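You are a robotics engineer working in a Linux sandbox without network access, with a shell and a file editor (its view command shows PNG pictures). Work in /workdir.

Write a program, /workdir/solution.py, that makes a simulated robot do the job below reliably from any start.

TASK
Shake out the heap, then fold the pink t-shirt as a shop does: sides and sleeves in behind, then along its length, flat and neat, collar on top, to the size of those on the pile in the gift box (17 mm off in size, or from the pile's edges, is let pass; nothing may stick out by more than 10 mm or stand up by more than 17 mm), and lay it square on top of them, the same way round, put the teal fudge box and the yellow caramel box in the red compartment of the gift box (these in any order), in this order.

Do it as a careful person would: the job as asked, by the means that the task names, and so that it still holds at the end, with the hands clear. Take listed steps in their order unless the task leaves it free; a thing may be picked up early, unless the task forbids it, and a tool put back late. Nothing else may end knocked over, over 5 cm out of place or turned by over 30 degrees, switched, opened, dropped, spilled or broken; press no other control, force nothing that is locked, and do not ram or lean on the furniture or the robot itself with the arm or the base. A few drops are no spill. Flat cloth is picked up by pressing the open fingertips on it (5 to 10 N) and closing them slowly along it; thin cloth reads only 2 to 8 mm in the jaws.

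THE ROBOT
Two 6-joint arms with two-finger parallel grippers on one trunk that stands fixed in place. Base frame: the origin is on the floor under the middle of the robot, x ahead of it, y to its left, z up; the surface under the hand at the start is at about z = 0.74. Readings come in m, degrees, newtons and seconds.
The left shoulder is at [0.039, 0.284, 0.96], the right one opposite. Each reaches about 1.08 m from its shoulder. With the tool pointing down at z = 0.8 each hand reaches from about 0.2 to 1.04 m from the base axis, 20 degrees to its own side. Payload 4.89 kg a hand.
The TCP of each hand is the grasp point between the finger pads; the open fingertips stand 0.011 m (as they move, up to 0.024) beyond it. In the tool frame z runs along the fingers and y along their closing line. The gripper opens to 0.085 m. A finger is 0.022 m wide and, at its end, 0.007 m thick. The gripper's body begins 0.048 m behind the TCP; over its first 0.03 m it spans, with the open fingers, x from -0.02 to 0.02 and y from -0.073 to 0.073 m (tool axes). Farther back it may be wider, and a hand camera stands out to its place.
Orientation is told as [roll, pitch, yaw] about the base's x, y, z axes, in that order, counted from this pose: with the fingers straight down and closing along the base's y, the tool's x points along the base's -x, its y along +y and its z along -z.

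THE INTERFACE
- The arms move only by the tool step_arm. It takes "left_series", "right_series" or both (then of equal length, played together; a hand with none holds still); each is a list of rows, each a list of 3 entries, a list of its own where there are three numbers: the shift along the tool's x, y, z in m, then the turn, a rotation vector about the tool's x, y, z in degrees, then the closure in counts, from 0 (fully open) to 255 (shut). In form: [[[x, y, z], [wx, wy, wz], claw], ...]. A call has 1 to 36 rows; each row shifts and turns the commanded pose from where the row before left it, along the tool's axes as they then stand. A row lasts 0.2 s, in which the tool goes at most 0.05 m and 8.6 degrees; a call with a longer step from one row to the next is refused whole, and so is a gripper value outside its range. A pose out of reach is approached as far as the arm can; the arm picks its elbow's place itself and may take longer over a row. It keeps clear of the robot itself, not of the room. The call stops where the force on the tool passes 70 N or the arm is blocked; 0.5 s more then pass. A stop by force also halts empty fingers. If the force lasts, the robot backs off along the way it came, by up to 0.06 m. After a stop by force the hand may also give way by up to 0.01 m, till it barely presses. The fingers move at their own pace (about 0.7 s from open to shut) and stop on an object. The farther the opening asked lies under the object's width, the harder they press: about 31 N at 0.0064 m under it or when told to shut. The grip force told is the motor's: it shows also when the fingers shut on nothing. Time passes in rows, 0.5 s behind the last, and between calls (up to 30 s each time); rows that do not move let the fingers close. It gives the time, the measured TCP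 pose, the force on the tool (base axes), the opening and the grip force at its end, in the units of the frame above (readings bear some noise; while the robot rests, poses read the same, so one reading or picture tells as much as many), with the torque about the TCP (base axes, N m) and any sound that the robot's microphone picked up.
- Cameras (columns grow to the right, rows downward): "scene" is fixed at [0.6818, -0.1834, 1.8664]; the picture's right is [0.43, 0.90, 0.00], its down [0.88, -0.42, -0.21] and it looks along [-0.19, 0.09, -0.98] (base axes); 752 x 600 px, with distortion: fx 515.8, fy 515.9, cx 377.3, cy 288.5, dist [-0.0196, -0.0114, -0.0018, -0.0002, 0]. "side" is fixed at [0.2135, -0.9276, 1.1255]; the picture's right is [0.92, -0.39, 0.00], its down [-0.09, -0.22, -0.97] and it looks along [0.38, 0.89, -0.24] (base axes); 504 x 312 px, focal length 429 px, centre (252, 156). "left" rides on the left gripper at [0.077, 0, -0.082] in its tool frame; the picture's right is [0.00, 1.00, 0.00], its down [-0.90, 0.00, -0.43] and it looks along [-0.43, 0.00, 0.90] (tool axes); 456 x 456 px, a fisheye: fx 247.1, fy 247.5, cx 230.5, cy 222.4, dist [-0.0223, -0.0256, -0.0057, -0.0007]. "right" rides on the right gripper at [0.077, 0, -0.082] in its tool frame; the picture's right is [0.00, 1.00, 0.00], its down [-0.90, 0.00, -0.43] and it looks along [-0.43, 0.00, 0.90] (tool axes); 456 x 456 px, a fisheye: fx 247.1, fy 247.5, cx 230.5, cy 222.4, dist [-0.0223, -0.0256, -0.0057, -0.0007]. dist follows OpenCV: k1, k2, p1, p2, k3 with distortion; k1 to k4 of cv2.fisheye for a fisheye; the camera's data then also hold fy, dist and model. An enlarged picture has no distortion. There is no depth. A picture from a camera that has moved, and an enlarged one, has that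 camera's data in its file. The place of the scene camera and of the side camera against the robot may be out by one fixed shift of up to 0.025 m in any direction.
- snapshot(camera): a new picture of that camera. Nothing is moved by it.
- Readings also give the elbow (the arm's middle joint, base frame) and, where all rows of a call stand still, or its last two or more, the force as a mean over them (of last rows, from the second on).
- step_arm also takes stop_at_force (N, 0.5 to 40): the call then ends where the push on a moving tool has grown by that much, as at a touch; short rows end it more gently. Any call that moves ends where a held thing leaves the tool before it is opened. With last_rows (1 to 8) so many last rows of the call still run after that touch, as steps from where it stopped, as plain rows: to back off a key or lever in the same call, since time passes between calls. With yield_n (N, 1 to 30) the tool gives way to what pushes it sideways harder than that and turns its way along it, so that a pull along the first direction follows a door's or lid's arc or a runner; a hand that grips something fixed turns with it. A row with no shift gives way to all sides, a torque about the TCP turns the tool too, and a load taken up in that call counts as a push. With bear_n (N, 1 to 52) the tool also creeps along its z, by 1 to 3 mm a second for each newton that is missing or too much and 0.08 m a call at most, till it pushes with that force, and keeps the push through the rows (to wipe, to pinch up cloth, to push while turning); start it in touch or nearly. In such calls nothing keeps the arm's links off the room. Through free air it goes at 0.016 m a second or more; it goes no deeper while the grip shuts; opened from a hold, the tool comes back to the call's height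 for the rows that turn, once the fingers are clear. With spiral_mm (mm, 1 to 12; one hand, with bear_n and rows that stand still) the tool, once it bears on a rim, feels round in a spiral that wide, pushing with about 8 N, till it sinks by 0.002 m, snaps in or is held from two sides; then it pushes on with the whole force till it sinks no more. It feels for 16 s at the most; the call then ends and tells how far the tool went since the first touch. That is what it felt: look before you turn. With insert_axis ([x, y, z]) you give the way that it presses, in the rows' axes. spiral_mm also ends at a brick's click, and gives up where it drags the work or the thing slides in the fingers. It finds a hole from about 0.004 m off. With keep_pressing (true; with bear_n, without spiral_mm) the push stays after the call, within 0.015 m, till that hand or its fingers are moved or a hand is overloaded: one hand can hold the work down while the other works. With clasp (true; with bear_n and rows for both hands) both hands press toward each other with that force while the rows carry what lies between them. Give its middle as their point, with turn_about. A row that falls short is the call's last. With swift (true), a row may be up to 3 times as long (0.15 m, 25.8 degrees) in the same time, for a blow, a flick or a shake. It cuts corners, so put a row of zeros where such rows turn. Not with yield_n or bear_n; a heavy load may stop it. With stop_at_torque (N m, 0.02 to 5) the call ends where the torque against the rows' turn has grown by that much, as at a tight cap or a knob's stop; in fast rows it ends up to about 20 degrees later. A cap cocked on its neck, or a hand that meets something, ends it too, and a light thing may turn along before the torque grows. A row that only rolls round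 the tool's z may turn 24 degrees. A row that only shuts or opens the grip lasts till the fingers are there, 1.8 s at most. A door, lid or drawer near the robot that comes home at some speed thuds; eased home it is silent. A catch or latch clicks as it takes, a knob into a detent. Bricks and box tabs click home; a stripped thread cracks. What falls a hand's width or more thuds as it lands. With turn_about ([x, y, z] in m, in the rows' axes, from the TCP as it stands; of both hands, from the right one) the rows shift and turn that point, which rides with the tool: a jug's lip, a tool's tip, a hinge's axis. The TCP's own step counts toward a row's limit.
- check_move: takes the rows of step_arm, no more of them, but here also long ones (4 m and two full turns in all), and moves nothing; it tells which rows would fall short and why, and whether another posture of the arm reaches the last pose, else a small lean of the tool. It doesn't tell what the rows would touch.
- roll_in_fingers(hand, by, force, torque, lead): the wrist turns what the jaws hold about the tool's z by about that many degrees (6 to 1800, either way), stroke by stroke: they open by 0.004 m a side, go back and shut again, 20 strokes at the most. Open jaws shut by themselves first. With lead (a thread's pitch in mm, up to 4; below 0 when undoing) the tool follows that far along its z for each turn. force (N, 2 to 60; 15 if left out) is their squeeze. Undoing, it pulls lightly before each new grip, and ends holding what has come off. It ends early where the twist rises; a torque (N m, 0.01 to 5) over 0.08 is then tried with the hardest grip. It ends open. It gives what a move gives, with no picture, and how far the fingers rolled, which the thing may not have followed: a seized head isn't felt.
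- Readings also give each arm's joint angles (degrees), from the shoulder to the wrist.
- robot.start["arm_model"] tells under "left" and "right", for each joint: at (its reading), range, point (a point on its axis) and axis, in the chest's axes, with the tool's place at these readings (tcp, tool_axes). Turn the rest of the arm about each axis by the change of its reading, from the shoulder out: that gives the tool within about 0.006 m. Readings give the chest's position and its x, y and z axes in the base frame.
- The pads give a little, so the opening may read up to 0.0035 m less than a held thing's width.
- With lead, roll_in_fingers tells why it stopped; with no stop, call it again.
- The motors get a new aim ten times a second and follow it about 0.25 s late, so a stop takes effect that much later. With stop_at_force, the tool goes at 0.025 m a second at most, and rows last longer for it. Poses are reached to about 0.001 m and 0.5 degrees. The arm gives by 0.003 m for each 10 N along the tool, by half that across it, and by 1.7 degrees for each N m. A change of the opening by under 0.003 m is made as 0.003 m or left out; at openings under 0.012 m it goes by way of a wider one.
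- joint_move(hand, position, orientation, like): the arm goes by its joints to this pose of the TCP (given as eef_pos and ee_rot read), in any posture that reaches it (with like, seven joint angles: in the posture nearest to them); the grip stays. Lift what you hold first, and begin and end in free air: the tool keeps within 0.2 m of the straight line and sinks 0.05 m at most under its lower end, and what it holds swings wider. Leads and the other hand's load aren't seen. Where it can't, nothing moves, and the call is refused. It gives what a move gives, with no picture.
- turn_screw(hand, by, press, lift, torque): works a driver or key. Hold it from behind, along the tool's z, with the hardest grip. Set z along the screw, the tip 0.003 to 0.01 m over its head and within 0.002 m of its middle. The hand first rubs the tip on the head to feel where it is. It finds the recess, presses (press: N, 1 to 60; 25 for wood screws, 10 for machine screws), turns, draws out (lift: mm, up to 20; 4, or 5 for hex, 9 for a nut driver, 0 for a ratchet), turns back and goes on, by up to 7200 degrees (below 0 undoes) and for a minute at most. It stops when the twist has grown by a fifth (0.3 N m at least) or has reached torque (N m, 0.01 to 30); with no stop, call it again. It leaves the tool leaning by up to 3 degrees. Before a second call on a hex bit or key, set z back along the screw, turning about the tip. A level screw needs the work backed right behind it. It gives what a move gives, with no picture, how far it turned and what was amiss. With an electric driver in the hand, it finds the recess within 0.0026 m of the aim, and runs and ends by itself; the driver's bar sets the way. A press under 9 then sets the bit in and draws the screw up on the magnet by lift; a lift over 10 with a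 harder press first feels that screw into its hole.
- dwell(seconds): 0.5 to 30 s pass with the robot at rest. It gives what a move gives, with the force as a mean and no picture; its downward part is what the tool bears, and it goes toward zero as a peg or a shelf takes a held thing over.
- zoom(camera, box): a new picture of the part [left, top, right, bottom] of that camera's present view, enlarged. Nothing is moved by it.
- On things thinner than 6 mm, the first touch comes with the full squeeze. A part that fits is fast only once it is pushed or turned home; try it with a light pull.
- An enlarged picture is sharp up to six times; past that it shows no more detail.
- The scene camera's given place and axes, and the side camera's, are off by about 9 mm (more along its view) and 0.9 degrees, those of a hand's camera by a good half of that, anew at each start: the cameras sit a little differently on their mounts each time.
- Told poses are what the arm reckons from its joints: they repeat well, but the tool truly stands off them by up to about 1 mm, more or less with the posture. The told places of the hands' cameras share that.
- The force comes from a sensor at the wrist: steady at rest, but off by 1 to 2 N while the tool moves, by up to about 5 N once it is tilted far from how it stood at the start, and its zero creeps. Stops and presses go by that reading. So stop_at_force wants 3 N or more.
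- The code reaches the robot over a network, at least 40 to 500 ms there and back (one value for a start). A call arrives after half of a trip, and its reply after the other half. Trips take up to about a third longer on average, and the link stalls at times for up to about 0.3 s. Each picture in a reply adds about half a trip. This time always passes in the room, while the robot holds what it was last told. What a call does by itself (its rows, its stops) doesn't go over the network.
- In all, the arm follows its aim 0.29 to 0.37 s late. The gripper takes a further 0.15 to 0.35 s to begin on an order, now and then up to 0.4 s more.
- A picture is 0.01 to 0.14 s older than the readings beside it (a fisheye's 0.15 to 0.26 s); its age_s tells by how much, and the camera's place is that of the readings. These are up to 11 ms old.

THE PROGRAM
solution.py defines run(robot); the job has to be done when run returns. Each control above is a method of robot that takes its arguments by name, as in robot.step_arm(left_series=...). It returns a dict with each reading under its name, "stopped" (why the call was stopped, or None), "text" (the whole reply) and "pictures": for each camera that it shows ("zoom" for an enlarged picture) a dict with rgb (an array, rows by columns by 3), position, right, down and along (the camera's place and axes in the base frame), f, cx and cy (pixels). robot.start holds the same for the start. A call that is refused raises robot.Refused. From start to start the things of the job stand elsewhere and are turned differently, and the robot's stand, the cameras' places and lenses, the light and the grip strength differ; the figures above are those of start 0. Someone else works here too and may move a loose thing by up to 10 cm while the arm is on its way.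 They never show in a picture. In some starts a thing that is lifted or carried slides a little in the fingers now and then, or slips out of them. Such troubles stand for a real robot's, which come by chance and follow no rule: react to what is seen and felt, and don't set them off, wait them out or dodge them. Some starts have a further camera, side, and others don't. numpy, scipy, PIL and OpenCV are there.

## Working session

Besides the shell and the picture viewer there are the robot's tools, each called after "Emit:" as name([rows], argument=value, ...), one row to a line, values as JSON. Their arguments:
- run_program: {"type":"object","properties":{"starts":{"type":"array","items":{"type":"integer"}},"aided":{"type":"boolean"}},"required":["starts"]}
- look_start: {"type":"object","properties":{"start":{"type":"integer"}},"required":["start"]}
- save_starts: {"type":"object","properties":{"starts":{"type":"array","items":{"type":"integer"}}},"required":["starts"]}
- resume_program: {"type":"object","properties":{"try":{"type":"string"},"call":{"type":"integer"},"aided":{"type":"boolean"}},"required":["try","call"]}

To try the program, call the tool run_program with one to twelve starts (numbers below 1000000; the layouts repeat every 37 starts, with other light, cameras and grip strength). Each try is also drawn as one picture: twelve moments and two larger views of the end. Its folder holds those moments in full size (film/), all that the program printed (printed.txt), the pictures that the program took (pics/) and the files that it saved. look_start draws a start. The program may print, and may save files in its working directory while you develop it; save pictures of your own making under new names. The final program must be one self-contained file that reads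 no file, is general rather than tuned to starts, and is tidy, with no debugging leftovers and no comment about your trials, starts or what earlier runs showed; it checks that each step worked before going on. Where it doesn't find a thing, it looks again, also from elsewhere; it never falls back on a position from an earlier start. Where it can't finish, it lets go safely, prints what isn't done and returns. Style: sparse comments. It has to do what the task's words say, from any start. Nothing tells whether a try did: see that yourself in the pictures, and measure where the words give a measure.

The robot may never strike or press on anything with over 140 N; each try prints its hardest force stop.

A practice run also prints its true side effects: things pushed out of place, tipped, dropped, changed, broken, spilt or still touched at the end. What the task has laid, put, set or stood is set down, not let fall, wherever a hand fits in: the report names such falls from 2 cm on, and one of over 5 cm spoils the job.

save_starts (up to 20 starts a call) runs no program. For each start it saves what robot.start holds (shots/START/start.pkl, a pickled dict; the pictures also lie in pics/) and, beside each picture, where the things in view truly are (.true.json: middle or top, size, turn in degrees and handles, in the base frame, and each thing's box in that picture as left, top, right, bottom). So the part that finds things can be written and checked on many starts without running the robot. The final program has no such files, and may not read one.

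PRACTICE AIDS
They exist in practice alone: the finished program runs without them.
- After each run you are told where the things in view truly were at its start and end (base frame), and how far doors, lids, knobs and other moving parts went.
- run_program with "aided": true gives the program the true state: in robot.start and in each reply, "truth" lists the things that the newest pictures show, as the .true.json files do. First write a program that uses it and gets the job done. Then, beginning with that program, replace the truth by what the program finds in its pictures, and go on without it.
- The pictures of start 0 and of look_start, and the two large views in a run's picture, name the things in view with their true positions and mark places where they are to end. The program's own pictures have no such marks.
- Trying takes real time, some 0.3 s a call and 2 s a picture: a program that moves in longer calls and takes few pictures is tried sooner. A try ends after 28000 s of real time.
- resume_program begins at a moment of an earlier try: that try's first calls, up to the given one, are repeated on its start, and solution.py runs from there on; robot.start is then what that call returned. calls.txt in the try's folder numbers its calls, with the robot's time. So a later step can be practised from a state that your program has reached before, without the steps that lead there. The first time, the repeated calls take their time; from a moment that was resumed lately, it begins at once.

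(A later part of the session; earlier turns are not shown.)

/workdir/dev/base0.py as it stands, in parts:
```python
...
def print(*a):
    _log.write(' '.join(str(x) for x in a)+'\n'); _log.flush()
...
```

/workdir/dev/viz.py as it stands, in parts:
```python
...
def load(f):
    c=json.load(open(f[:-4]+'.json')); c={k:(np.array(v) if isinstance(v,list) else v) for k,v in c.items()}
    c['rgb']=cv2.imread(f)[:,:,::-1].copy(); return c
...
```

```bash
cd /workdir; cat dev/dbg.py dev/e5.py dev/viz.py dev/mont.py dev/fake.py; cat runs/007_start1/calls.txt
```

```text
_log=open('log.txt','w')
def LOG(*a):
    _log.write(' '.join(str(x) for x in a)+'\n'); _log.flush()
class Spy:
    def __init__(s,r):
        s.r=r; s.start=r.start; s.Refused=r.Refused; s.n=0; s.t0=time.time(); s.T={}; s.keep(r.start)
    def keep(s,o):
        for t in o.get('truth') or []: s.T[t['name']]=t
    def __getattr__(s,name):
        f=getattr(s.r,name)
        def call(**kw):
            o=f(**kw); s.n+=1; s.keep(o)
            n=max([len(v) for k,v in kw.items() if k.endswith('series')]+[0])
            opt={k:v for k,v in kw.items() if not k.endswith('series')}
            LOG(f"[{s.n}] {name} n={n} {opt} wall {time.time()-s.t0:.0f} t={o.get('time')}")
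            for h in HANDS:
                if h+'_series' in kw: LOG('    ',h,o[h+'_eef_pos'],o[h+'_ee_rot'],o[h+'_ft_force'],o[h+'_opening'],o[h+'_grasp_force'])
            for ln in o['text'].split('\n'):
                if ln and not ln.startswith(('left_','right_','time','chest','pictures','left joints allow','right joints allow','truth','taken','stops so far')) and 'f, cx and cy' not in ln: LOG('     >',ln[:200])
            if name=='step_arm' or name=='zoom':
                for t in o.get('truth') or []:
                    if 'pink' in t['name'] and t!=getattr(s,'_l',None): LOG('    T',t['own_corners'],t['neck'],t['lies_open'],t['top_z']); s._l=t
            return o
        return call
    def th(s,k): return next(v for n,v in s.T.items() if k in n)
def zoom_at(robot,c,p,half):
    d=np.asarray(p)-c['position']; z=d@c['along']; u=np.array([c['cx']+c['f']*(d@c['right'])/z,c['cy']+c['f']*(d@c['down'])/z]); r=half*c['f']/z
    return robot.zoom(camera='scene',box=[int(x) for x in (max(0,u[0]-r),max(0,u[1]-r),min(752,u[0]+r),min(600,u[1]+r))])['pictures']['zoom']
def run(robot):
    robot=Spy(robot); A=Arms(robot); sc=robot.start['pictures']['scene']
    cp=robot.th('compartment'); T=robot.th('pink')
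    var={399274:0,460241:1,454121:0,406260:1,459327:0}[int(round(cp['top'][0]*1000))*1000+int(round(cp['top'][1]*1000))]; LOG('var',var)
    a=cp['yaw']+90; f=np.append(heading(a),0); l=np.append(perp(f),0)
    bc=np.array(cp['top'])+0.104*f; bc[2]=0.74
    W=lambda u,v,z: bc+u*f+v*l+z*UP
    P=lambda xy,z: np.array([xy[0],xy[1],0.74+z])
    def pinch(g,op=0.04):
        ways={}
        for h,(xy,yaw) in g.items():
            lean=A.reaching(h,P(xy,0.03)); ax=orientation(yaw,lean)
            tp=lambda z: P(xy,z+0.011*abs(ax[2,0])+op/2*abs(ax[2,1]))-tip_length(op)*ax[:,2]
            ways[h]=[Pose(tp(0.14),yaw,lean,claw_for(op)),Pose(tp(0.025)),Pose(tp(0.01)),Pose(tp(0.004))]
        A.go(ways); A.work_claws(list(g),[195,255],bear_n=7)
    cA=np.array(T['own_corners'][2][:2]); cB=np.array(T['own_corners'][3][:2]); ab=bearing(cA-cB)
    dA=heading(ab-38.3-120); side=heading(ab-38.3+152)
    LOG('dA',dA,side)
    if var==0:
        yaw=wrap(bearing(dA)+180)
        pinch({'right':(cA+0.012*dA-0.005*side,yaw)})
        top=W(0.08,-0.38,0.62); p0=A.position('right')
        A.go({'right':[Pose(p0+0.2*UP),Pose(top,a-90,(0,0))],'left':[Pose(W(-0.05,0.0,0.3)),Pose(W(-0.03,-0.02,0.28),a-80,heading(a-80)*55)]},turn=12,step=0.07)
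        A.go({'right':[Pose(top-0.1*UP),Pose(top),Pose(top-0.1*UP),Pose(top),Pose(top-0.1*UP),Pose(top),Pose(),Pose()]},step=0.11)
        robot.snapshot(camera='side'); robot.zoom(camera='left',box=[80,20,380,320])
        A.go({'right':[Pose(W(0.08,-0.25,0.6)),Pose(W(0.07,-0.28,0.48)),Pose(W(0.02,-0.66,0.08)),Pose(W(0.02,-0.72,0.05))],'left':Pose(W(-0.05,0.1,0.3),a,(0,0))})
        zoom_at(robot,sc,W(0.05,-0.47,0),0.3); T=robot.th('pink')
        cB=np.array(T['own_corners'][3][:2]); d=unit(np.array(T['neck'][:2])-cB)
        pinch({'left':(cB+0.002*d,bearing(d))})
        yl,yr=a-90,a-90
    else:
        yaw=wrap(bearing(dA)+180)
        pinch({'right':(cA+0.012*dA+0.045*side,yaw)})
        p0=A.position('right'); q=W(0.2,-0.3,0.03); turn=wrap(a-90-bearing(dA))
        A.go({'right':[Pose(p0+0.03*UP),Pose(q+0.02*UP,yaw+turn,(0,0)),Pose(q),Pose(claw=110),Pose(q+0.15*UP),Pose(W(-0.1,-0.72,0.3),0)]})
        zoom_at(robot,sc,W(0.1,-0.47,0),0.3); T=robot.th('pink')
        cA=np.array(T['own_corners'][2][:2]); cB=np.array(T['own_corners'][3][:2]); c=np.array(T['centre'][:2])
        dA=unit(c-cA); dB=unit(c-cB)
        pinch({'left':(cA+0.002*dA,bearing(dA)),'right':(cB-0.005*dB,bearing(dB))},0.035)
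        yl,yr=a-90,a+90
    pl,pr=A.position('left'),A.position('right')
    hold=lambda u,z,s:({'left':Pose(W(u,-0.47+s,z),yl,(0,0)),'right':Pose(W(u,-0.47-s,z),yr,(0,0))})
    seq=lambda *hs:{h:[x[h] for x in hs] for h in HANDS}
    A.go(seq({'left':Pose(pl+0.15*UP),'right':Pose(pr+0.15*UP)},hold(0.08,0.5,0.18)),step=0.06)
    A.go(hold(0.08,0.5,0.27),stop_at_force=3)
    s=norm(A.position('left')-A.position('right'))/2-0.006; LOG('span',2*s)
    robot.snapshot(camera='side')
    A.go(seq(hold(0.08,0.42,s),hold(0.08,0.52,s),hold(0.08,0.42,s),hold(0.08,0.52,s),hold(0.08,0.52,s)),step=0.11)
    robot.snapshot(camera='side')
    A.go(seq(hold(0.28,0.48,s),hold(0.26,0.38,s),hold(-0.1,0.06,s),hold(-0.17,0.03,s)))
    pl,pr=A.position('left'),A.position('right')
    A.go({'left':[Pose(claw=130),Pose(pl+0.15*UP),Pose([0.4,0.45,1.1],0)],'right':[Pose(claw=130),Pose(pr+0.15*UP),Pose([0.3,-0.7,1.1],0)]},step=0.07,turn=12)
    zoom_at(robot,sc,W(0.03,-0.47,0),0.3)
import json,cv2,numpy as np,glob,re
def load(f):
    c=json.load(open(f[:-4]+'.json')); c={k:(np.array(v) if isinstance(v,list) else v) for k,v in c.items()}
    c['rgb']=cv2.imread(f)[:,:,::-1].copy(); return c
def proj(c,P):
    d=np.asarray(P,float)-c['position']; x,y,z=d@c['right'],d@c['down'],d@c['along']
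    m=c.get('model')
    if m=='fisheye':
        r=np.hypot(x,y)+1e-12; t=np.arctan2(r,z); k=c['dist']; td=t*(1+k[0]*t**2+k[1]*t**4+k[2]*t**6+k[3]*t**8); x,y=x/r*td,y/r*td
    else:
        x,y=x/z,y/z
        if m=='radial':
            k=c['dist']; r2=x*x+y*y; s=1+k[0]*r2+k[1]*r2*r2+k[4]*r2**3
            x,y=x*s+2*k[2]*x*y+k[3]*(r2+2*x*x),y*s+k[2]*(r2+2*y*y)+2*k[3]*x*y
    return np.stack([c['cx']+c['f']*x,c['cy']+c.get('fy',c['f'])*y],-1)
def ortho(c,ctr,half,z=0.744,res=0.001,grid=True,pts=()):
    n=int(2*half/res); r,cc=np.mgrid[0:n,0:n]
    P=np.stack([ctr[0]+half-r*res,ctr[1]+half-cc*res,np.full(r.shape,z)],-1)
    u=proj(c,P).astype(np.float32)
    im=cv2.remap(c['rgb'],u[...,0],u[...,1],cv2.INTER_LINEAR)[:,:,::-1].copy()
    px=lambda x,y:(int(round((ctr[1]+half-y)/res)),int(round((ctr[0]+half-x)/res)))
    if grid:
        for x in np.arange(np.ceil((ctr[0]-half)*10)/10,ctr[0]+half,0.1):
            cv2.putText(im,f'{x:.1f}',(0,px(x,0)[1]+4),0,0.4,(0,0,0),1)
            for y in np.arange(np.ceil((ctr[1]-half)*10)/10,ctr[1]+half,0.1):
                cv2.drawMarker(im,px(x,y),(90,90,90),0,6,1); cv2.putText(im,f'{y:.1f}',(px(0,y)[0]-12,n-3),0,0.4,(0,0,0),1)
    for i,p in enumerate(pts): cv2.circle(im,px(*p[:2]),4,(255,0,0),1); cv2.putText(im,str(i),px(*p[:2]),0,0.5,(255,0,0),1)
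    return im
def lastT(run):
    l=[x for x in open(run+'/log.txt') if x.startswith('    T')][-1]
    m=re.match(r'\s*T (\[\[.*\]\]) (\[[^\]]*\])',l); return json.loads(m[1])+[json.loads(m[2])]
import sys,cv2,numpy as np
def mont(files,out='/workdir/dev/v.jpg',h=450,cols=3):
    ims=[cv2.imread(f) if isinstance(f,str) else f for f in files]
    ims=[cv2.resize(i,(int(i.shape[1]*h/i.shape[0]),h),interpolation=cv2.INTER_AREA) for i in ims]
    rows=[np.hstack(ims[i:i+cols]) for i in range(0,len(ims),cols)]
    W=max(r.shape[1] for r in rows)
    cv2.imwrite(out,np.vstack([np.pad(r,((0,0),(0,W-r.shape[1]),(0,0))) for r in rows]),[1,88])
if __name__=='__main__': mont(sys.argv[3:],h=int(sys.argv[1]),cols=int(sys.argv[2]))
"""Kinematic stand-in for the robot: checks rows and catches crashes before a real try."""
import pickle,json,numpy as np,sys
from scipy.spatial.transform import Rotation as Rot
D=np.diag([-1.,1.,-1.])
class Fake:
    class Refused(Exception): pass
    def __init__(s,i):
        s.start=pickle.load(open(f'/workdir/shots/{i}/start.pkl','rb'))
        s.start['truth']=json.load(open(f'/workdir/shots/{i}/pics/000_scene.true.json'))['things']
        s.o=dict(s.start); s.t=0
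    def step_arm(s,**kw):
        o=dict(s.o); o['text']=''; k=3 if kw.get('swift') else 1
        for h in ('left','right'):
            rows=kw.get(h+'_series')
            if not rows: continue
            assert len(rows)<=36; n=len(rows)
            p=np.array(o[h+'_eef_pos']); R=Rot.from_euler('xyz',o[h+'_ee_rot'],degrees=True).as_matrix()@D
            for d,w,c in rows:
                assert np.linalg.norm(d)<=0.05*k and np.linalg.norm(w)<=8.6*k,(d,w); assert 0<=c<=255
                p=p+R@d; R=R@Rot.from_rotvec(w,degrees=True).as_matrix()
            o[h+'_eef_pos']=p.round(4).tolist(); o[h+'_ee_rot']=Rot.from_matrix(R@D).as_euler('xyz',degrees=True).round(1).tolist()
            o[h+'_opening']=max(0.004,round(0.0852*(1-c/255),4))
        s.t+=n*0.2+1; o['time']=round(s.t,1); s.o=o; return o
    def snapshot(s,camera): return {'text':'','pictures':{camera:s.start['pictures'][camera]}}
    def zoom(s,camera,box): return {'text':'','pictures':{'zoom':s.start['pictures'][camera]}}
    def dwell(s,seconds): return s.o
if __name__=='__main__':
    g={}; exec(open('/workdir/solution.py').read(),g)
    for i in sys.argv[1:]: g['run'](Fake(int(i)))
1 3.3 s step_arm
2 10.2 s step_arm
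3 14.0 s step_arm
4 17.7 s step_arm
5 17.9 s snapshot
6 18.2 s zoom
7 25.3 s step_arm
8 25.4 s zoom
9 30.6 s step_arm
10 37.1 s step_arm
11 39.8 s step_arm
12 43.9 s step_arm
13 44.1 s snapshot
14 46.1 s step_arm
15 46.3 s snapshot
16 51.4 s step_arm
17 55.7 s step_arm
18 56.0 s zoom
```

```bash
cd /workdir; ls runs/007_start1 runs/007_start1/pics; cat runs/007_start1/log.txt | cut -c1-220
```

```text
runs/007_start1:
calls.txt
film
film.png
log.txt
pics
printed.txt
solution.py

runs/007_start1/pics:
000_left.json
000_left.png
000_right.json
000_right.png
000_scene.json
000_scene.png
000_side.json
000_side.png
007_side.json
007_side.png
008_zoom.json
008_zoom.png
011_zoom.json
011_zoom.png
019_side.json
019_side.png
021_side.json
021_side.png
025_zoom.json
025_zoom.png
var 0
dA [-0.75950872 -0.65049712] [-0.67660733  0.73634402]
[1] step_arm n=12 {} wall 13 t=3.3
     right [0.8272, -0.3185, 0.7665] [-0.2, 0.1, 40.6] [0.3, 0.1, 1.7] 0.04 0.1
    T [[0.715, -0.414, 0.741], [0.722, -0.341, 0.741], [0.833, -0.304, 0.741], [0.64, -0.373, 0.741]] [0.766, -0.258, 0.745] 0.21 0.851
[2] step_arm n=2 {'bear_n': 7} wall 112 t=10.2
     right [0.8271, -0.3178, 0.7668] [0.1, -0.3, 40.7] [-1.0, 0.0, 8.0] 0.004 6.1
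    T [[0.715, -0.414, 0.741], [0.724, -0.341, 0.741], [0.838, -0.308, 0.747], [0.64, -0.373, 0.741]] [0.767, -0.257, 0.745] 0.21 0.85
[3] step_arm n=14 {'swift': True} wall 164 t=14.0
     left [0.4743, 0.2581, 1.0204] [0.0, -54.8, -77.1] [0.0, -0.5, 1.2] 0.0852 0.0
     right [0.6043, -0.0927, 1.3589] [4.1, 1.9, -87.2] [0.2, 0.2, -1.0] 0.0032 4.5
    T [[0.52, -0.1, 0.862], [0.67, -0.107, 1.013], [0.607, -0.106, 1.338], [0.656, 0.026, 0.899]] [0.549, -0.046, 1.121] 0.14 1.355
[4] step_arm n=8 {'swift': True} wall 198 t=17.7
     right [0.603, -0.0963, 1.3603] [4.1, 2.0, -87.2] [0.4, -0.1, -1.2] 0.0032 4.4
    T [[0.629, -0.14, 0.857], [0.676, -0.11, 1.015], [0.605, -0.11, 1.339], [0.594, -0.018, 0.89]] [0.53, -0.087, 1.126] 0.11 1.356
[5] snapshot n=0 {'camera': 'side'} wall 201 t=None
[6] zoom n=0 {'camera': 'left', 'box': [80, 20, 380, 320]} wall 205 t=None
    T [[0.628, -0.15, 0.858], [0.681, -0.108, 1.016], [0.605, -0.11, 1.339], [0.592, -0.023, 0.889]] [0.531, -0.09, 1.126] 0.11 1.356
[7] step_arm n=30 {} wall 285 t=25.3
     left [0.4469, 0.3768, 1.0389] [-0.1, -0.1, 2.9] [0.3, 0.1, 0.0] 0.0852 0.0
     right [0.5628, -0.4384, 0.7899] [4.1, 2.3, -86.9] [0.7, 0.9, -0.3] 0.0032 4.6
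    T [[0.634, -0.102, 0.742], [0.595, -0.177, 0.742], [0.565, -0.452, 0.769], [0.616, 0.012, 0.749]] [0.498, -0.209, 0.744] 0.39 0.785
[8] zoom n=0 {'camera': 'scene', 'box': [250, 1, 583, 334]} wall 291 t=None
    T [[0.634, -0.103, 0.742], [0.595, -0.177, 0.742], [0.565, -0.452, 0.769], [0.615, 0.011, 0.749]] [0.498, -0.209, 0.744] 0.39 0.786
[9] step_arm n=21 {} wall 362 t=30.6
     left [0.6152, 0.0083, 0.7674] [0.1, -0.2, -118.0] [0.2, 0.0, 0.4] 0.0404 0.2
    T [[0.634, -0.103, 0.742], [0.595, -0.177, 0.742], [0.565, -0.452, 0.769], [0.616, 0.011, 0.749]] [0.498, -0.209, 0.744] 0.39 0.786
[10] step_arm n=2 {'bear_n': 7} wall 460 t=37.1
     left [0.6155, 0.0078, 0.7657] [0.5, -0.2, -118.0] [0.9, 0.0, 8.1] 0.0032 4.4
    T [[0.634, -0.103, 0.742], [0.595, -0.177, 0.742], [0.565, -0.452, 0.769], [0.615, 0.007, 0.743]] [0.498, -0.209, 0.743] 0.38 0.786
[11] step_arm n=9 {'swift': True} wall 495 t=39.8
     left [0.6001, -0.0067, 1.2388] [-0.2, 0.0, -86.9] [-0.1, 0.2, -0.6] 0.0029 3.7
     right [0.6167, -0.3646, 1.2394] [0.3, -0.2, -87.2] [-0.1, 0.1, -0.8] 0.0032 5.0
    T [[0.608, -0.067, 0.857], [0.626, -0.368, 0.887], [0.617, -0.379, 1.219], [0.6, -0.009, 1.216]] [0.542, -0.199, 1.067] 0.24 1.235
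[12] step_arm n=2 {'stop_at_force': 3} wall 533 t=43.9
     left [0.5953, 0.0644, 1.2402] [-0.1, 0.3, -86.9] [0.1, -2.0, -0.3] 0.0029 4.0
     right [0.6211, -0.4363, 1.2393] [-0.2, 0.3, -87.1] [0.2, 2.4, -0.4] 0.0032 4.8
     > stopped in row 2 (right hand): the force on the tool changed by as much as was asked; the commanded pose now lies on the row's line, as far along as the tool got
    T [[0.606, -0.068, 0.908], [0.619, -0.358, 0.923], [0.622, -0.451, 1.218], [0.595, 0.063, 1.218]] [0.568, -0.2, 1.16] 0.17 1.234
span 0.48936507656596906
[13] snapshot n=0 {'camera': 'side'} wall 537 t=None
[14] step_arm n=5 {'swift': True} wall 552 t=46.1
     left [0.5943, 0.059, 1.2603] [-0.2, -0.2, -86.8] [0.2, -1.0, -0.5] 0.0029 3.7
     right [0.6194, -0.43, 1.2601] [0.1, -0.4, -86.6] [0.1, 1.2, -0.5] 0.0032 5.0
    T [[0.605, -0.068, 0.921], [0.619, -0.361, 0.937], [0.621, -0.445, 1.239], [0.594, 0.057, 1.238]] [0.561, -0.199, 1.173] 0.18 1.255
[15] snapshot n=0 {'camera': 'side'} wall 554 t=None
[16] step_arm n=21 {} wall 602 t=51.4
     left [0.3456, 0.0473, 0.7702] [0.2, 0.2, -87.3] [0.4, -1.0, 0.3] 0.0029 4.1
     right [0.3706, -0.4406, 0.7714] [0.2, -0.1, -87.4] [0.7, 1.7, 0.8] 0.0032 4.4
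    T [[0.66, -0.071, 0.742], [0.663, -0.366, 0.747], [0.372, -0.455, 0.75], [0.346, 0.045, 0.748]] [0.416, -0.207, 0.742] 0.77 0.766
[17] step_arm n=12 {'swift': True} wall 620 t=55.7
     left [0.4005, 0.4505, 1.0987] [-0.2, 0.1, -0.1] [-0.1, 0.1, -0.4] 0.0416 0.0
     right [0.3023, -0.7022, 1.0982] [0.4, -0.2, 0.2] [0.7, 0.1, -0.2] 0.0412 0.1
    T [[0.662, -0.068, 0.742], [0.652, -0.365, 0.746], [0.365, -0.436, 0.748], [0.344, 0.046, 0.748]] [0.411, -0.195, 0.742] 0.79 0.764
[18] zoom n=0 {'camera': 'scene', 'box': [255, 9, 589, 344]} wall 622 t=None
```

View /workdir/start0/pics/000_scene.png

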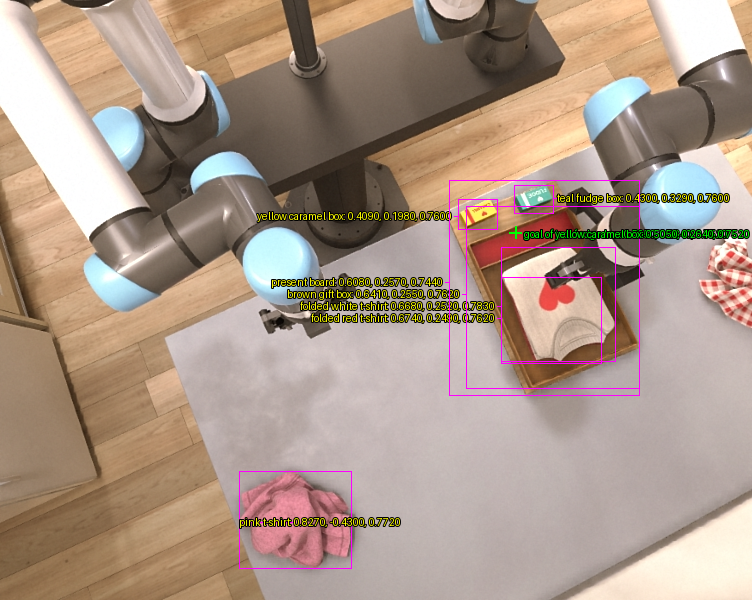

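```bash
cd /workdir; python3 dev/mont.py 520 3 runs/007_start1/pics/007_side.png runs/007_start1/pics/008_zoom.png runs/007_start1/pics/011_zoom.png runs/007_start1/pics/021_side.png runs/007_start1/pics/025_zoom.png; cat shots/1/pics/000_scene.true.json | head -c 5000
```

```text
{"time_s": 0.0, "things": [{"name": "pink t-shirt", "centre": [0.726, -0.335, 0.772], "corners": [[0.615, -0.384, 0.743], [0.656, -0.423, 0.744], [0.852, -0.313, 0.748], [0.79, -0.247, 0.742]], "top_z": 0.851, "own_corners": [[0.715, -0.414, 0.741], [0.722, -0.341, 0.741], [0.833, -0.307, 0.741], [0.64, -0.373, 0.741]], "lies_open": 0.21, "neck": [0.766, -0.258, 0.745], "box": [378, 30, 492, 116]}, {"name": "teal fudge box", "centre": [0.318, 0.33, 0.76], "size": [0.075, 0.036, 0.024], "yaw": -87.0, "tilt": 0, "foot_top_z": [0.748, 0.772], "box": [134, 394, 191, 438]}, {"name": "red compartment of the gift box", "top": [0.399, 0.274, 0.752], "size": [0.242, 0.056], "yaw": -87.0}, {"name": "yellow caramel box", "centre": [0.324, 0.21, 0.76], "size": [0.075, 0.036, 0.024], "yaw": -87.0, "tilt": 0, "foot_top_z": [0.748, 0.772], "box": [206, 360, 260, 403]}, {"name": "folded white t-shirt", "centre": [0.562, 0.281, 0.783], "size": [0.189, 0.229, 0.021], "yaw": -87.0, "tilt": 0, "foot_top_z": [0.773, 0.794], "box": [71, 199, 212, 342]}, {"name": "folded red t-shirt", "centre": [0.571, 0.285, 0.762], "size": [0.189, 0.229, 0.021], "yaw": -87.0, "tilt": 0, "foot_top_z": [0.75, 0.774], "box": [116, 204, 212, 343]}, {"name": "brown gift box", "centre": [0.535, 0.281, 0.762], "size": [0.25, 0.335, 0.028], "yaw": -87.0, "tilt": 0, "foot_top_z": [0.748, 0.776], "box": [44, 169, 259, 408]}, {"name": "present board", "centre": [0.503, 0.279, 0.744], "size": [0.27, 0.42, 0.008], "yaw": -87.0, "tilt": 0, "foot_top_z":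 [0.74, 0.748], "box": [44, 170, 284, 455]}]}
```

View /workdir/dev/v.jpg

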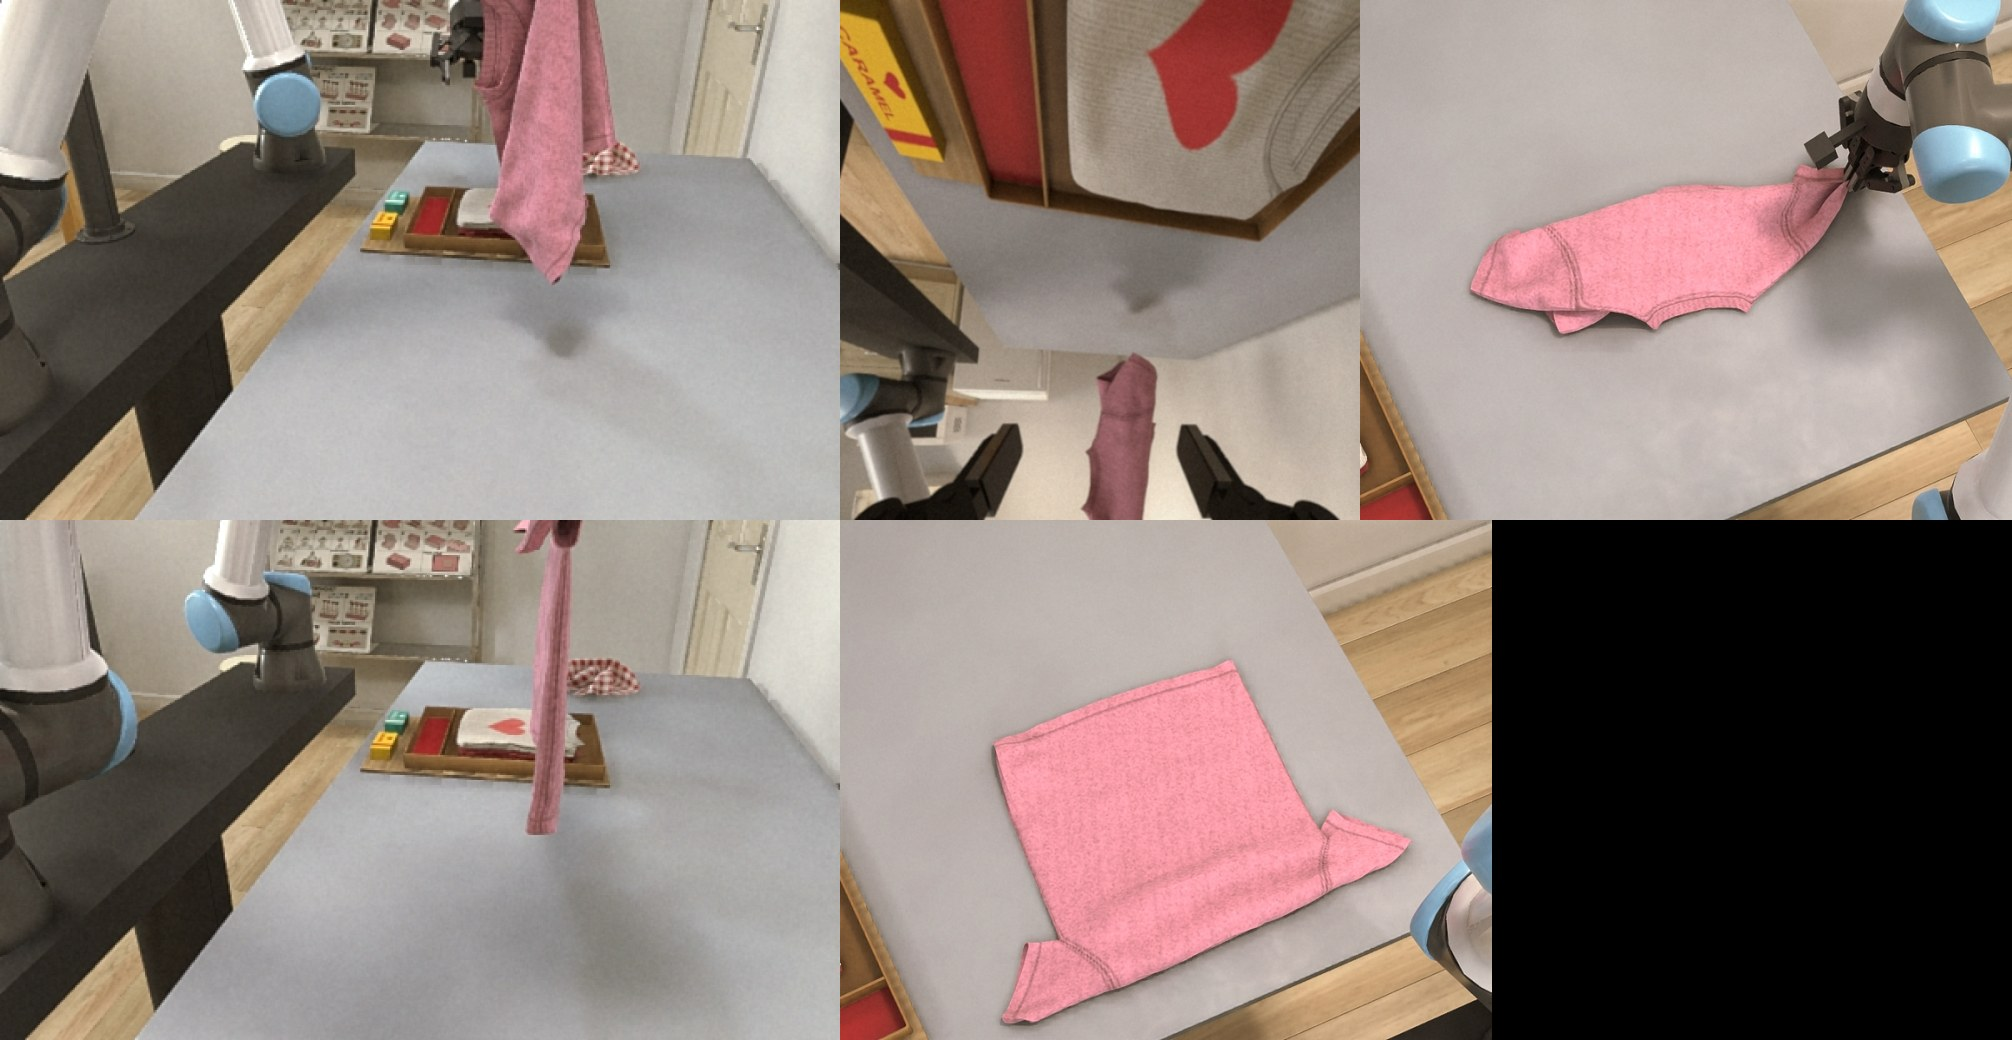

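```bash
cd /workdir; python3 -c "
import pickle,json,numpy as np
s=pickle.load(open('shots/1/start.pkl','rb'))
print([k for k in s])
for h in ('left','right'):
    m=s['arm_model'][h]; print(h); print(m)
    print(s[h+'_eef_pos'],s[h+'_elbow'],s[h+'_joint angles'])
for i in range(20):
    T={t['name']:t for t in json.load(open(f'shots/{i}/pics/000_scene.true.json'))['things']}
    s=pickle.load(open(f'shots/{i}/start.pkl','rb'))
    c=T.get('red compartment of the gift box'); p=T.get('pink t-shirt')
    print(i,c and (c['top'],c['yaw']),p and p['centre'],s['pictures']['scene']['position'],s['chest position'])
"
```

```text
['stopped', 'text', 'time', 'left_eef_pos', 'left_ee_rot', 'left_ft_force', 'left_moment', 'left_opening', 'left_grasp_force', 'left_joint angles', 'left_elbow', 'right_eef_pos', 'right_ee_rot', 'right_ft_force', 'right_moment', 'right_opening', 'right_grasp_force', 'right_joint angles', 'right_elbow', 'chest position', 'chest axes', 'pictures', 'arm_model']
left
{'at': [2.31, 1.04, 0.0, 98.04, 99.03, 89.97, 2.3], 'range': [[-170.0, 170.0], [-95.0, 112.0], [0.0, 0.0], [2.0, 164.0], [-66.0, 273.0], [-170.0, 170.0], [-175.0, 175.0]], 'point': [[0.06, 0.42, 0.0], [0.0544, 0.2821, 0.0], [0.0544, 0.2821, 0.0], [0.0674, 0.4127, 0.4249], [0.4542, 0.3971, 0.3631], [0.4491, 0.2702, 0.3631], [0.5489, 0.2661, 0.263]], 'axis': [[0.0, 0.0, -1.0], [0.0403, 0.9992, 0.0], [0.0, 0.0, 0.0], [0.0403, 0.9992, 0.0], [-0.0403, -0.9992, 0.0], [0.9992, -0.0403, -0.0008], [0.0009, 0.0005, 1.0]], 'slides': [False, False, False, False, False, False, False], 'tcp': [0.5488, 0.2661, 0.121], 'tool_axes': [[-1.0, 0.0001, 0.0009], [0.0001, 1.0, -0.0005], [-0.0009, -0.0005, -1.0]]}
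[0.5488, 0.266, 1.081] [0.0671, 0.4129, 1.385] [2.3, 1.0, 0.0, 98.0, 99.0, 90.0, 2.3]
right
{'at': [7.84, 8.22, 0.0, 95.6, 103.8, 89.99, 7.85], 'range': [[-170.0, 170.0], [-95.0, 112.0], [0.0, 0.0], [2.0, 164.0], [-66.0, 273.0], [-170.0, 170.0], [-175.0, 175.0]], 'point': [[0.06, -0.42, 0.0], [0.0412, -0.2833, 0.0], [0.0412, -0.2833, 0.0], [0.1192, -0.4048, 0.4206], [0.4963, -0.3528, 0.327], [0.479, -0.227, 0.327], [0.578, -0.2134, 0.227]], 'axis': [[0.0, 0.0, 1.0], [-0.1364, 0.9906, 0.0], [0.0, 0.0, 0.0], [-0.1364, 0.9906, 0.0], [0.1364, -0.9906, 0.0], [-0.9906, -0.1364, 0.0004], [-0.0004, 0.0001, -1.0]], 'slides': [False, False, False, False, False, False, False], 'tcp': [0.578, -0.2134, 0.0849], 'tool_axes': [[-1.0, 0.0001, 0.0004], [0.0001, 1.0, 0.0001], [-0.0004, 0.0001, -1.0]]}
[0.578, -0.2133, 1.0448] [0.1191, -0.4051, 1.381] [7.8, 8.2, 0.0, 95.6, 103.8, 90.0, 7.8]
0 ([0.505, 0.264, 0.752], -94.0) [0.827, -0.43, 0.772] [ 0.6818 -0.1834  1.8664] [-0.0, 0.0, 0.9601]
1 ([0.399, 0.274, 0.752], -87.0) [0.726, -0.335, 0.772] [0.0962 0.0969 1.7854] [-0.0001, 0.0001, 0.96]
2 ([0.923, 0.212, 0.752], -132.0) [0.613, -0.433, 0.772] [ 0.8302 -0.2058  1.8492] [0.0, 0.0, 0.96]
3 ([0.46, 0.241, 0.752], -81.0) [0.744, -0.4, 0.772] [ 0.5877 -0.243   1.8319] [0.0, 0.0, 0.96]
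4 ([0.454, 0.121, 0.752], -92.0) [0.765, -0.458, 0.772] [ 0.759  -0.4414  2.1132] [-0.0001, 0.0, 0.9601]
5 ([0.406, 0.26, 0.752], -97.0) [0.696, -0.32, 0.772] [ 0.5283 -0.3248  1.779 ] [-0.0, -0.0001, 0.9599]
6 ([0.505, 0.201, 0.752], -87.0) [0.786, -0.467, 0.772] [0.1306 0.0671 1.7962] [-0.0001, 0.0002, 0.9599]
7 ([0.459, 0.327, 0.752], -93.0) [0.742, -0.312, 0.772] [ 0.498  -0.3528  1.787 ] [0.0, -0.0001, 0.9601]
8 ([0.543, 0.219, 0.752], -88.0) [0.854, -0.403, 0.772] [ 0.2818 -0.1273  1.8217] [0.0, 0.0001, 0.9602]
9 ([0.457, 0.255, 0.752], -93.0) [0.735, -0.347, 0.772] [ 0.5422 -0.2828  1.8049] [-0.0, -0.0001, 0.9601]
10 ([0.848, 0.286, 0.752], -132.0) [0.557, -0.312, 0.772] [0.4609 0.2578 1.8528] [0.0001, 0.0, 0.9601]
11 ([0.399, 0.253, 0.752], -86.0) [0.659, -0.303, 0.772] [0.4498 0.2002 1.8265] [0.0001, -0.0, 0.96]
12 ([0.351, 0.181, 0.752], -88.0) [0.575, -0.413, 0.772] [0.3472 0.0985 1.857 ] [-0.0, 0.0001, 0.9601]
13 ([0.359, 0.208, 0.752], -99.0) [0.647, -0.37, 0.772] [5.1300e-02 1.0000e-04 1.8132e+00] [0.0, -0.0002, 0.96]
14 ([0.351, 0.235, 0.752], -94.0) [0.652, -0.422, 0.772] [ 0.2326 -0.0573  1.8698] [0.0, 0.0001, 0.9599]
15 ([0.701, 0.257, 0.752], -94.0) [0.993, -0.368, 0.772] [0.8972 0.0384 1.8273] [-0.0, 0.0001, 0.96]
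16 ([0.401, 0.18, 0.752], -90.0) [0.73, -0.449, 0.772] [ 3.6490e-01 -1.4000e-03  1.8632e+00] [0.0, 0.0001, 0.9598]
17 ([0.548, 0.264, 0.752], -93.0) [0.871, -0.382, 0.772] [0.8182 0.0585 1.8217] [-0.0, -0.0001, 0.96]
18 ([0.45, 0.282, 0.752], -94.0) [0.756, -0.368, 0.772] [ 0.5038 -0.3497  1.8135] [-0.0002, 0.0, 0.9602]
19 ([0.403, 0.321, 0.752], -96.0) [0.718, -0.335, 0.772] [ 0.6451 -0.2239  1.7911] [-0.0002, -0.0, 0.96]
```

```bash
cd /workdir; python3 dev/mont.py 380 5 $(for i in 0 1 2 3 4 5 6 7 8 9 10 11 12 13 14 15 16 17 18 19; do echo shots/$i/pics/000_right.png; done); python3 -c "
import pickle
s=pickle.load(open('shots/1/start.pkl','rb'))
for k,c in s['pictures'].items(): print(k,{a:(b if a!='rgb' else b.shape) for a,b in c.items()})"
```

```text
scene {'position': array([0.0962, 0.0969, 1.7854]), 'right': array([-0.3934, -0.9193,  0.    ]), 'down': array([-0.8776,  0.3756, -0.2981]), 'along': array([ 0.274 , -0.1173, -0.9545]), 'f': 644.8, 'cx': 377.3, 'cy': 288.5, 'fy': 645.0, 'dist': array([-0.0196, -0.0114, -0.0018, -0.0002,  0.    ]), 'model': 'radial', 'age_s': 0.025, 'rgb': (600, 752, 3)}
right {'position': array([ 0.5008, -0.2131,  1.1268]), 'right': array([-0.0015,  1.    , -0.0016]), 'down': array([0.903 , 0.0021, 0.4297]), 'along': array([ 4.297e-01, -9.000e-04, -9.030e-01]), 'f': 247.1, 'cx': 230.5, 'cy': 222.4, 'fy': 247.5, 'dist': array([-0.0223, -0.0256, -0.0057, -0.0007]), 'model': 'fisheye', 'age_s': 0.223, 'rgb': (456, 456, 3)}
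left {'position': array([0.4734, 0.266 , 1.1613]), 'right': array([-0.002 ,  1.    , -0.0021]), 'down': array([0.9032, 0.0027, 0.4294]), 'along': array([ 0.4294, -0.0011, -0.9032]), 'f': 247.1, 'cx': 230.5, 'cy': 222.4, 'fy': 247.5, 'dist': array([-0.0223, -0.0256, -0.0057, -0.0007]), 'model': 'fisheye', 'age_s': 0.23, 'rgb': (456, 456, 3)}
side {'position': array([ 0.6326, -0.8347,  1.2256]), 'right': array([0.9788, 0.2047, 0.    ]), 'down': array([ 0.0883, -0.4221, -0.9022]), 'along': array([-0.1847,  0.8831, -0.4312]), 'f': 394.6, 'cx': 252.0, 'cy': 156.0, 'age_s': 0.04, 'rgb': (312, 504, 3)}
```

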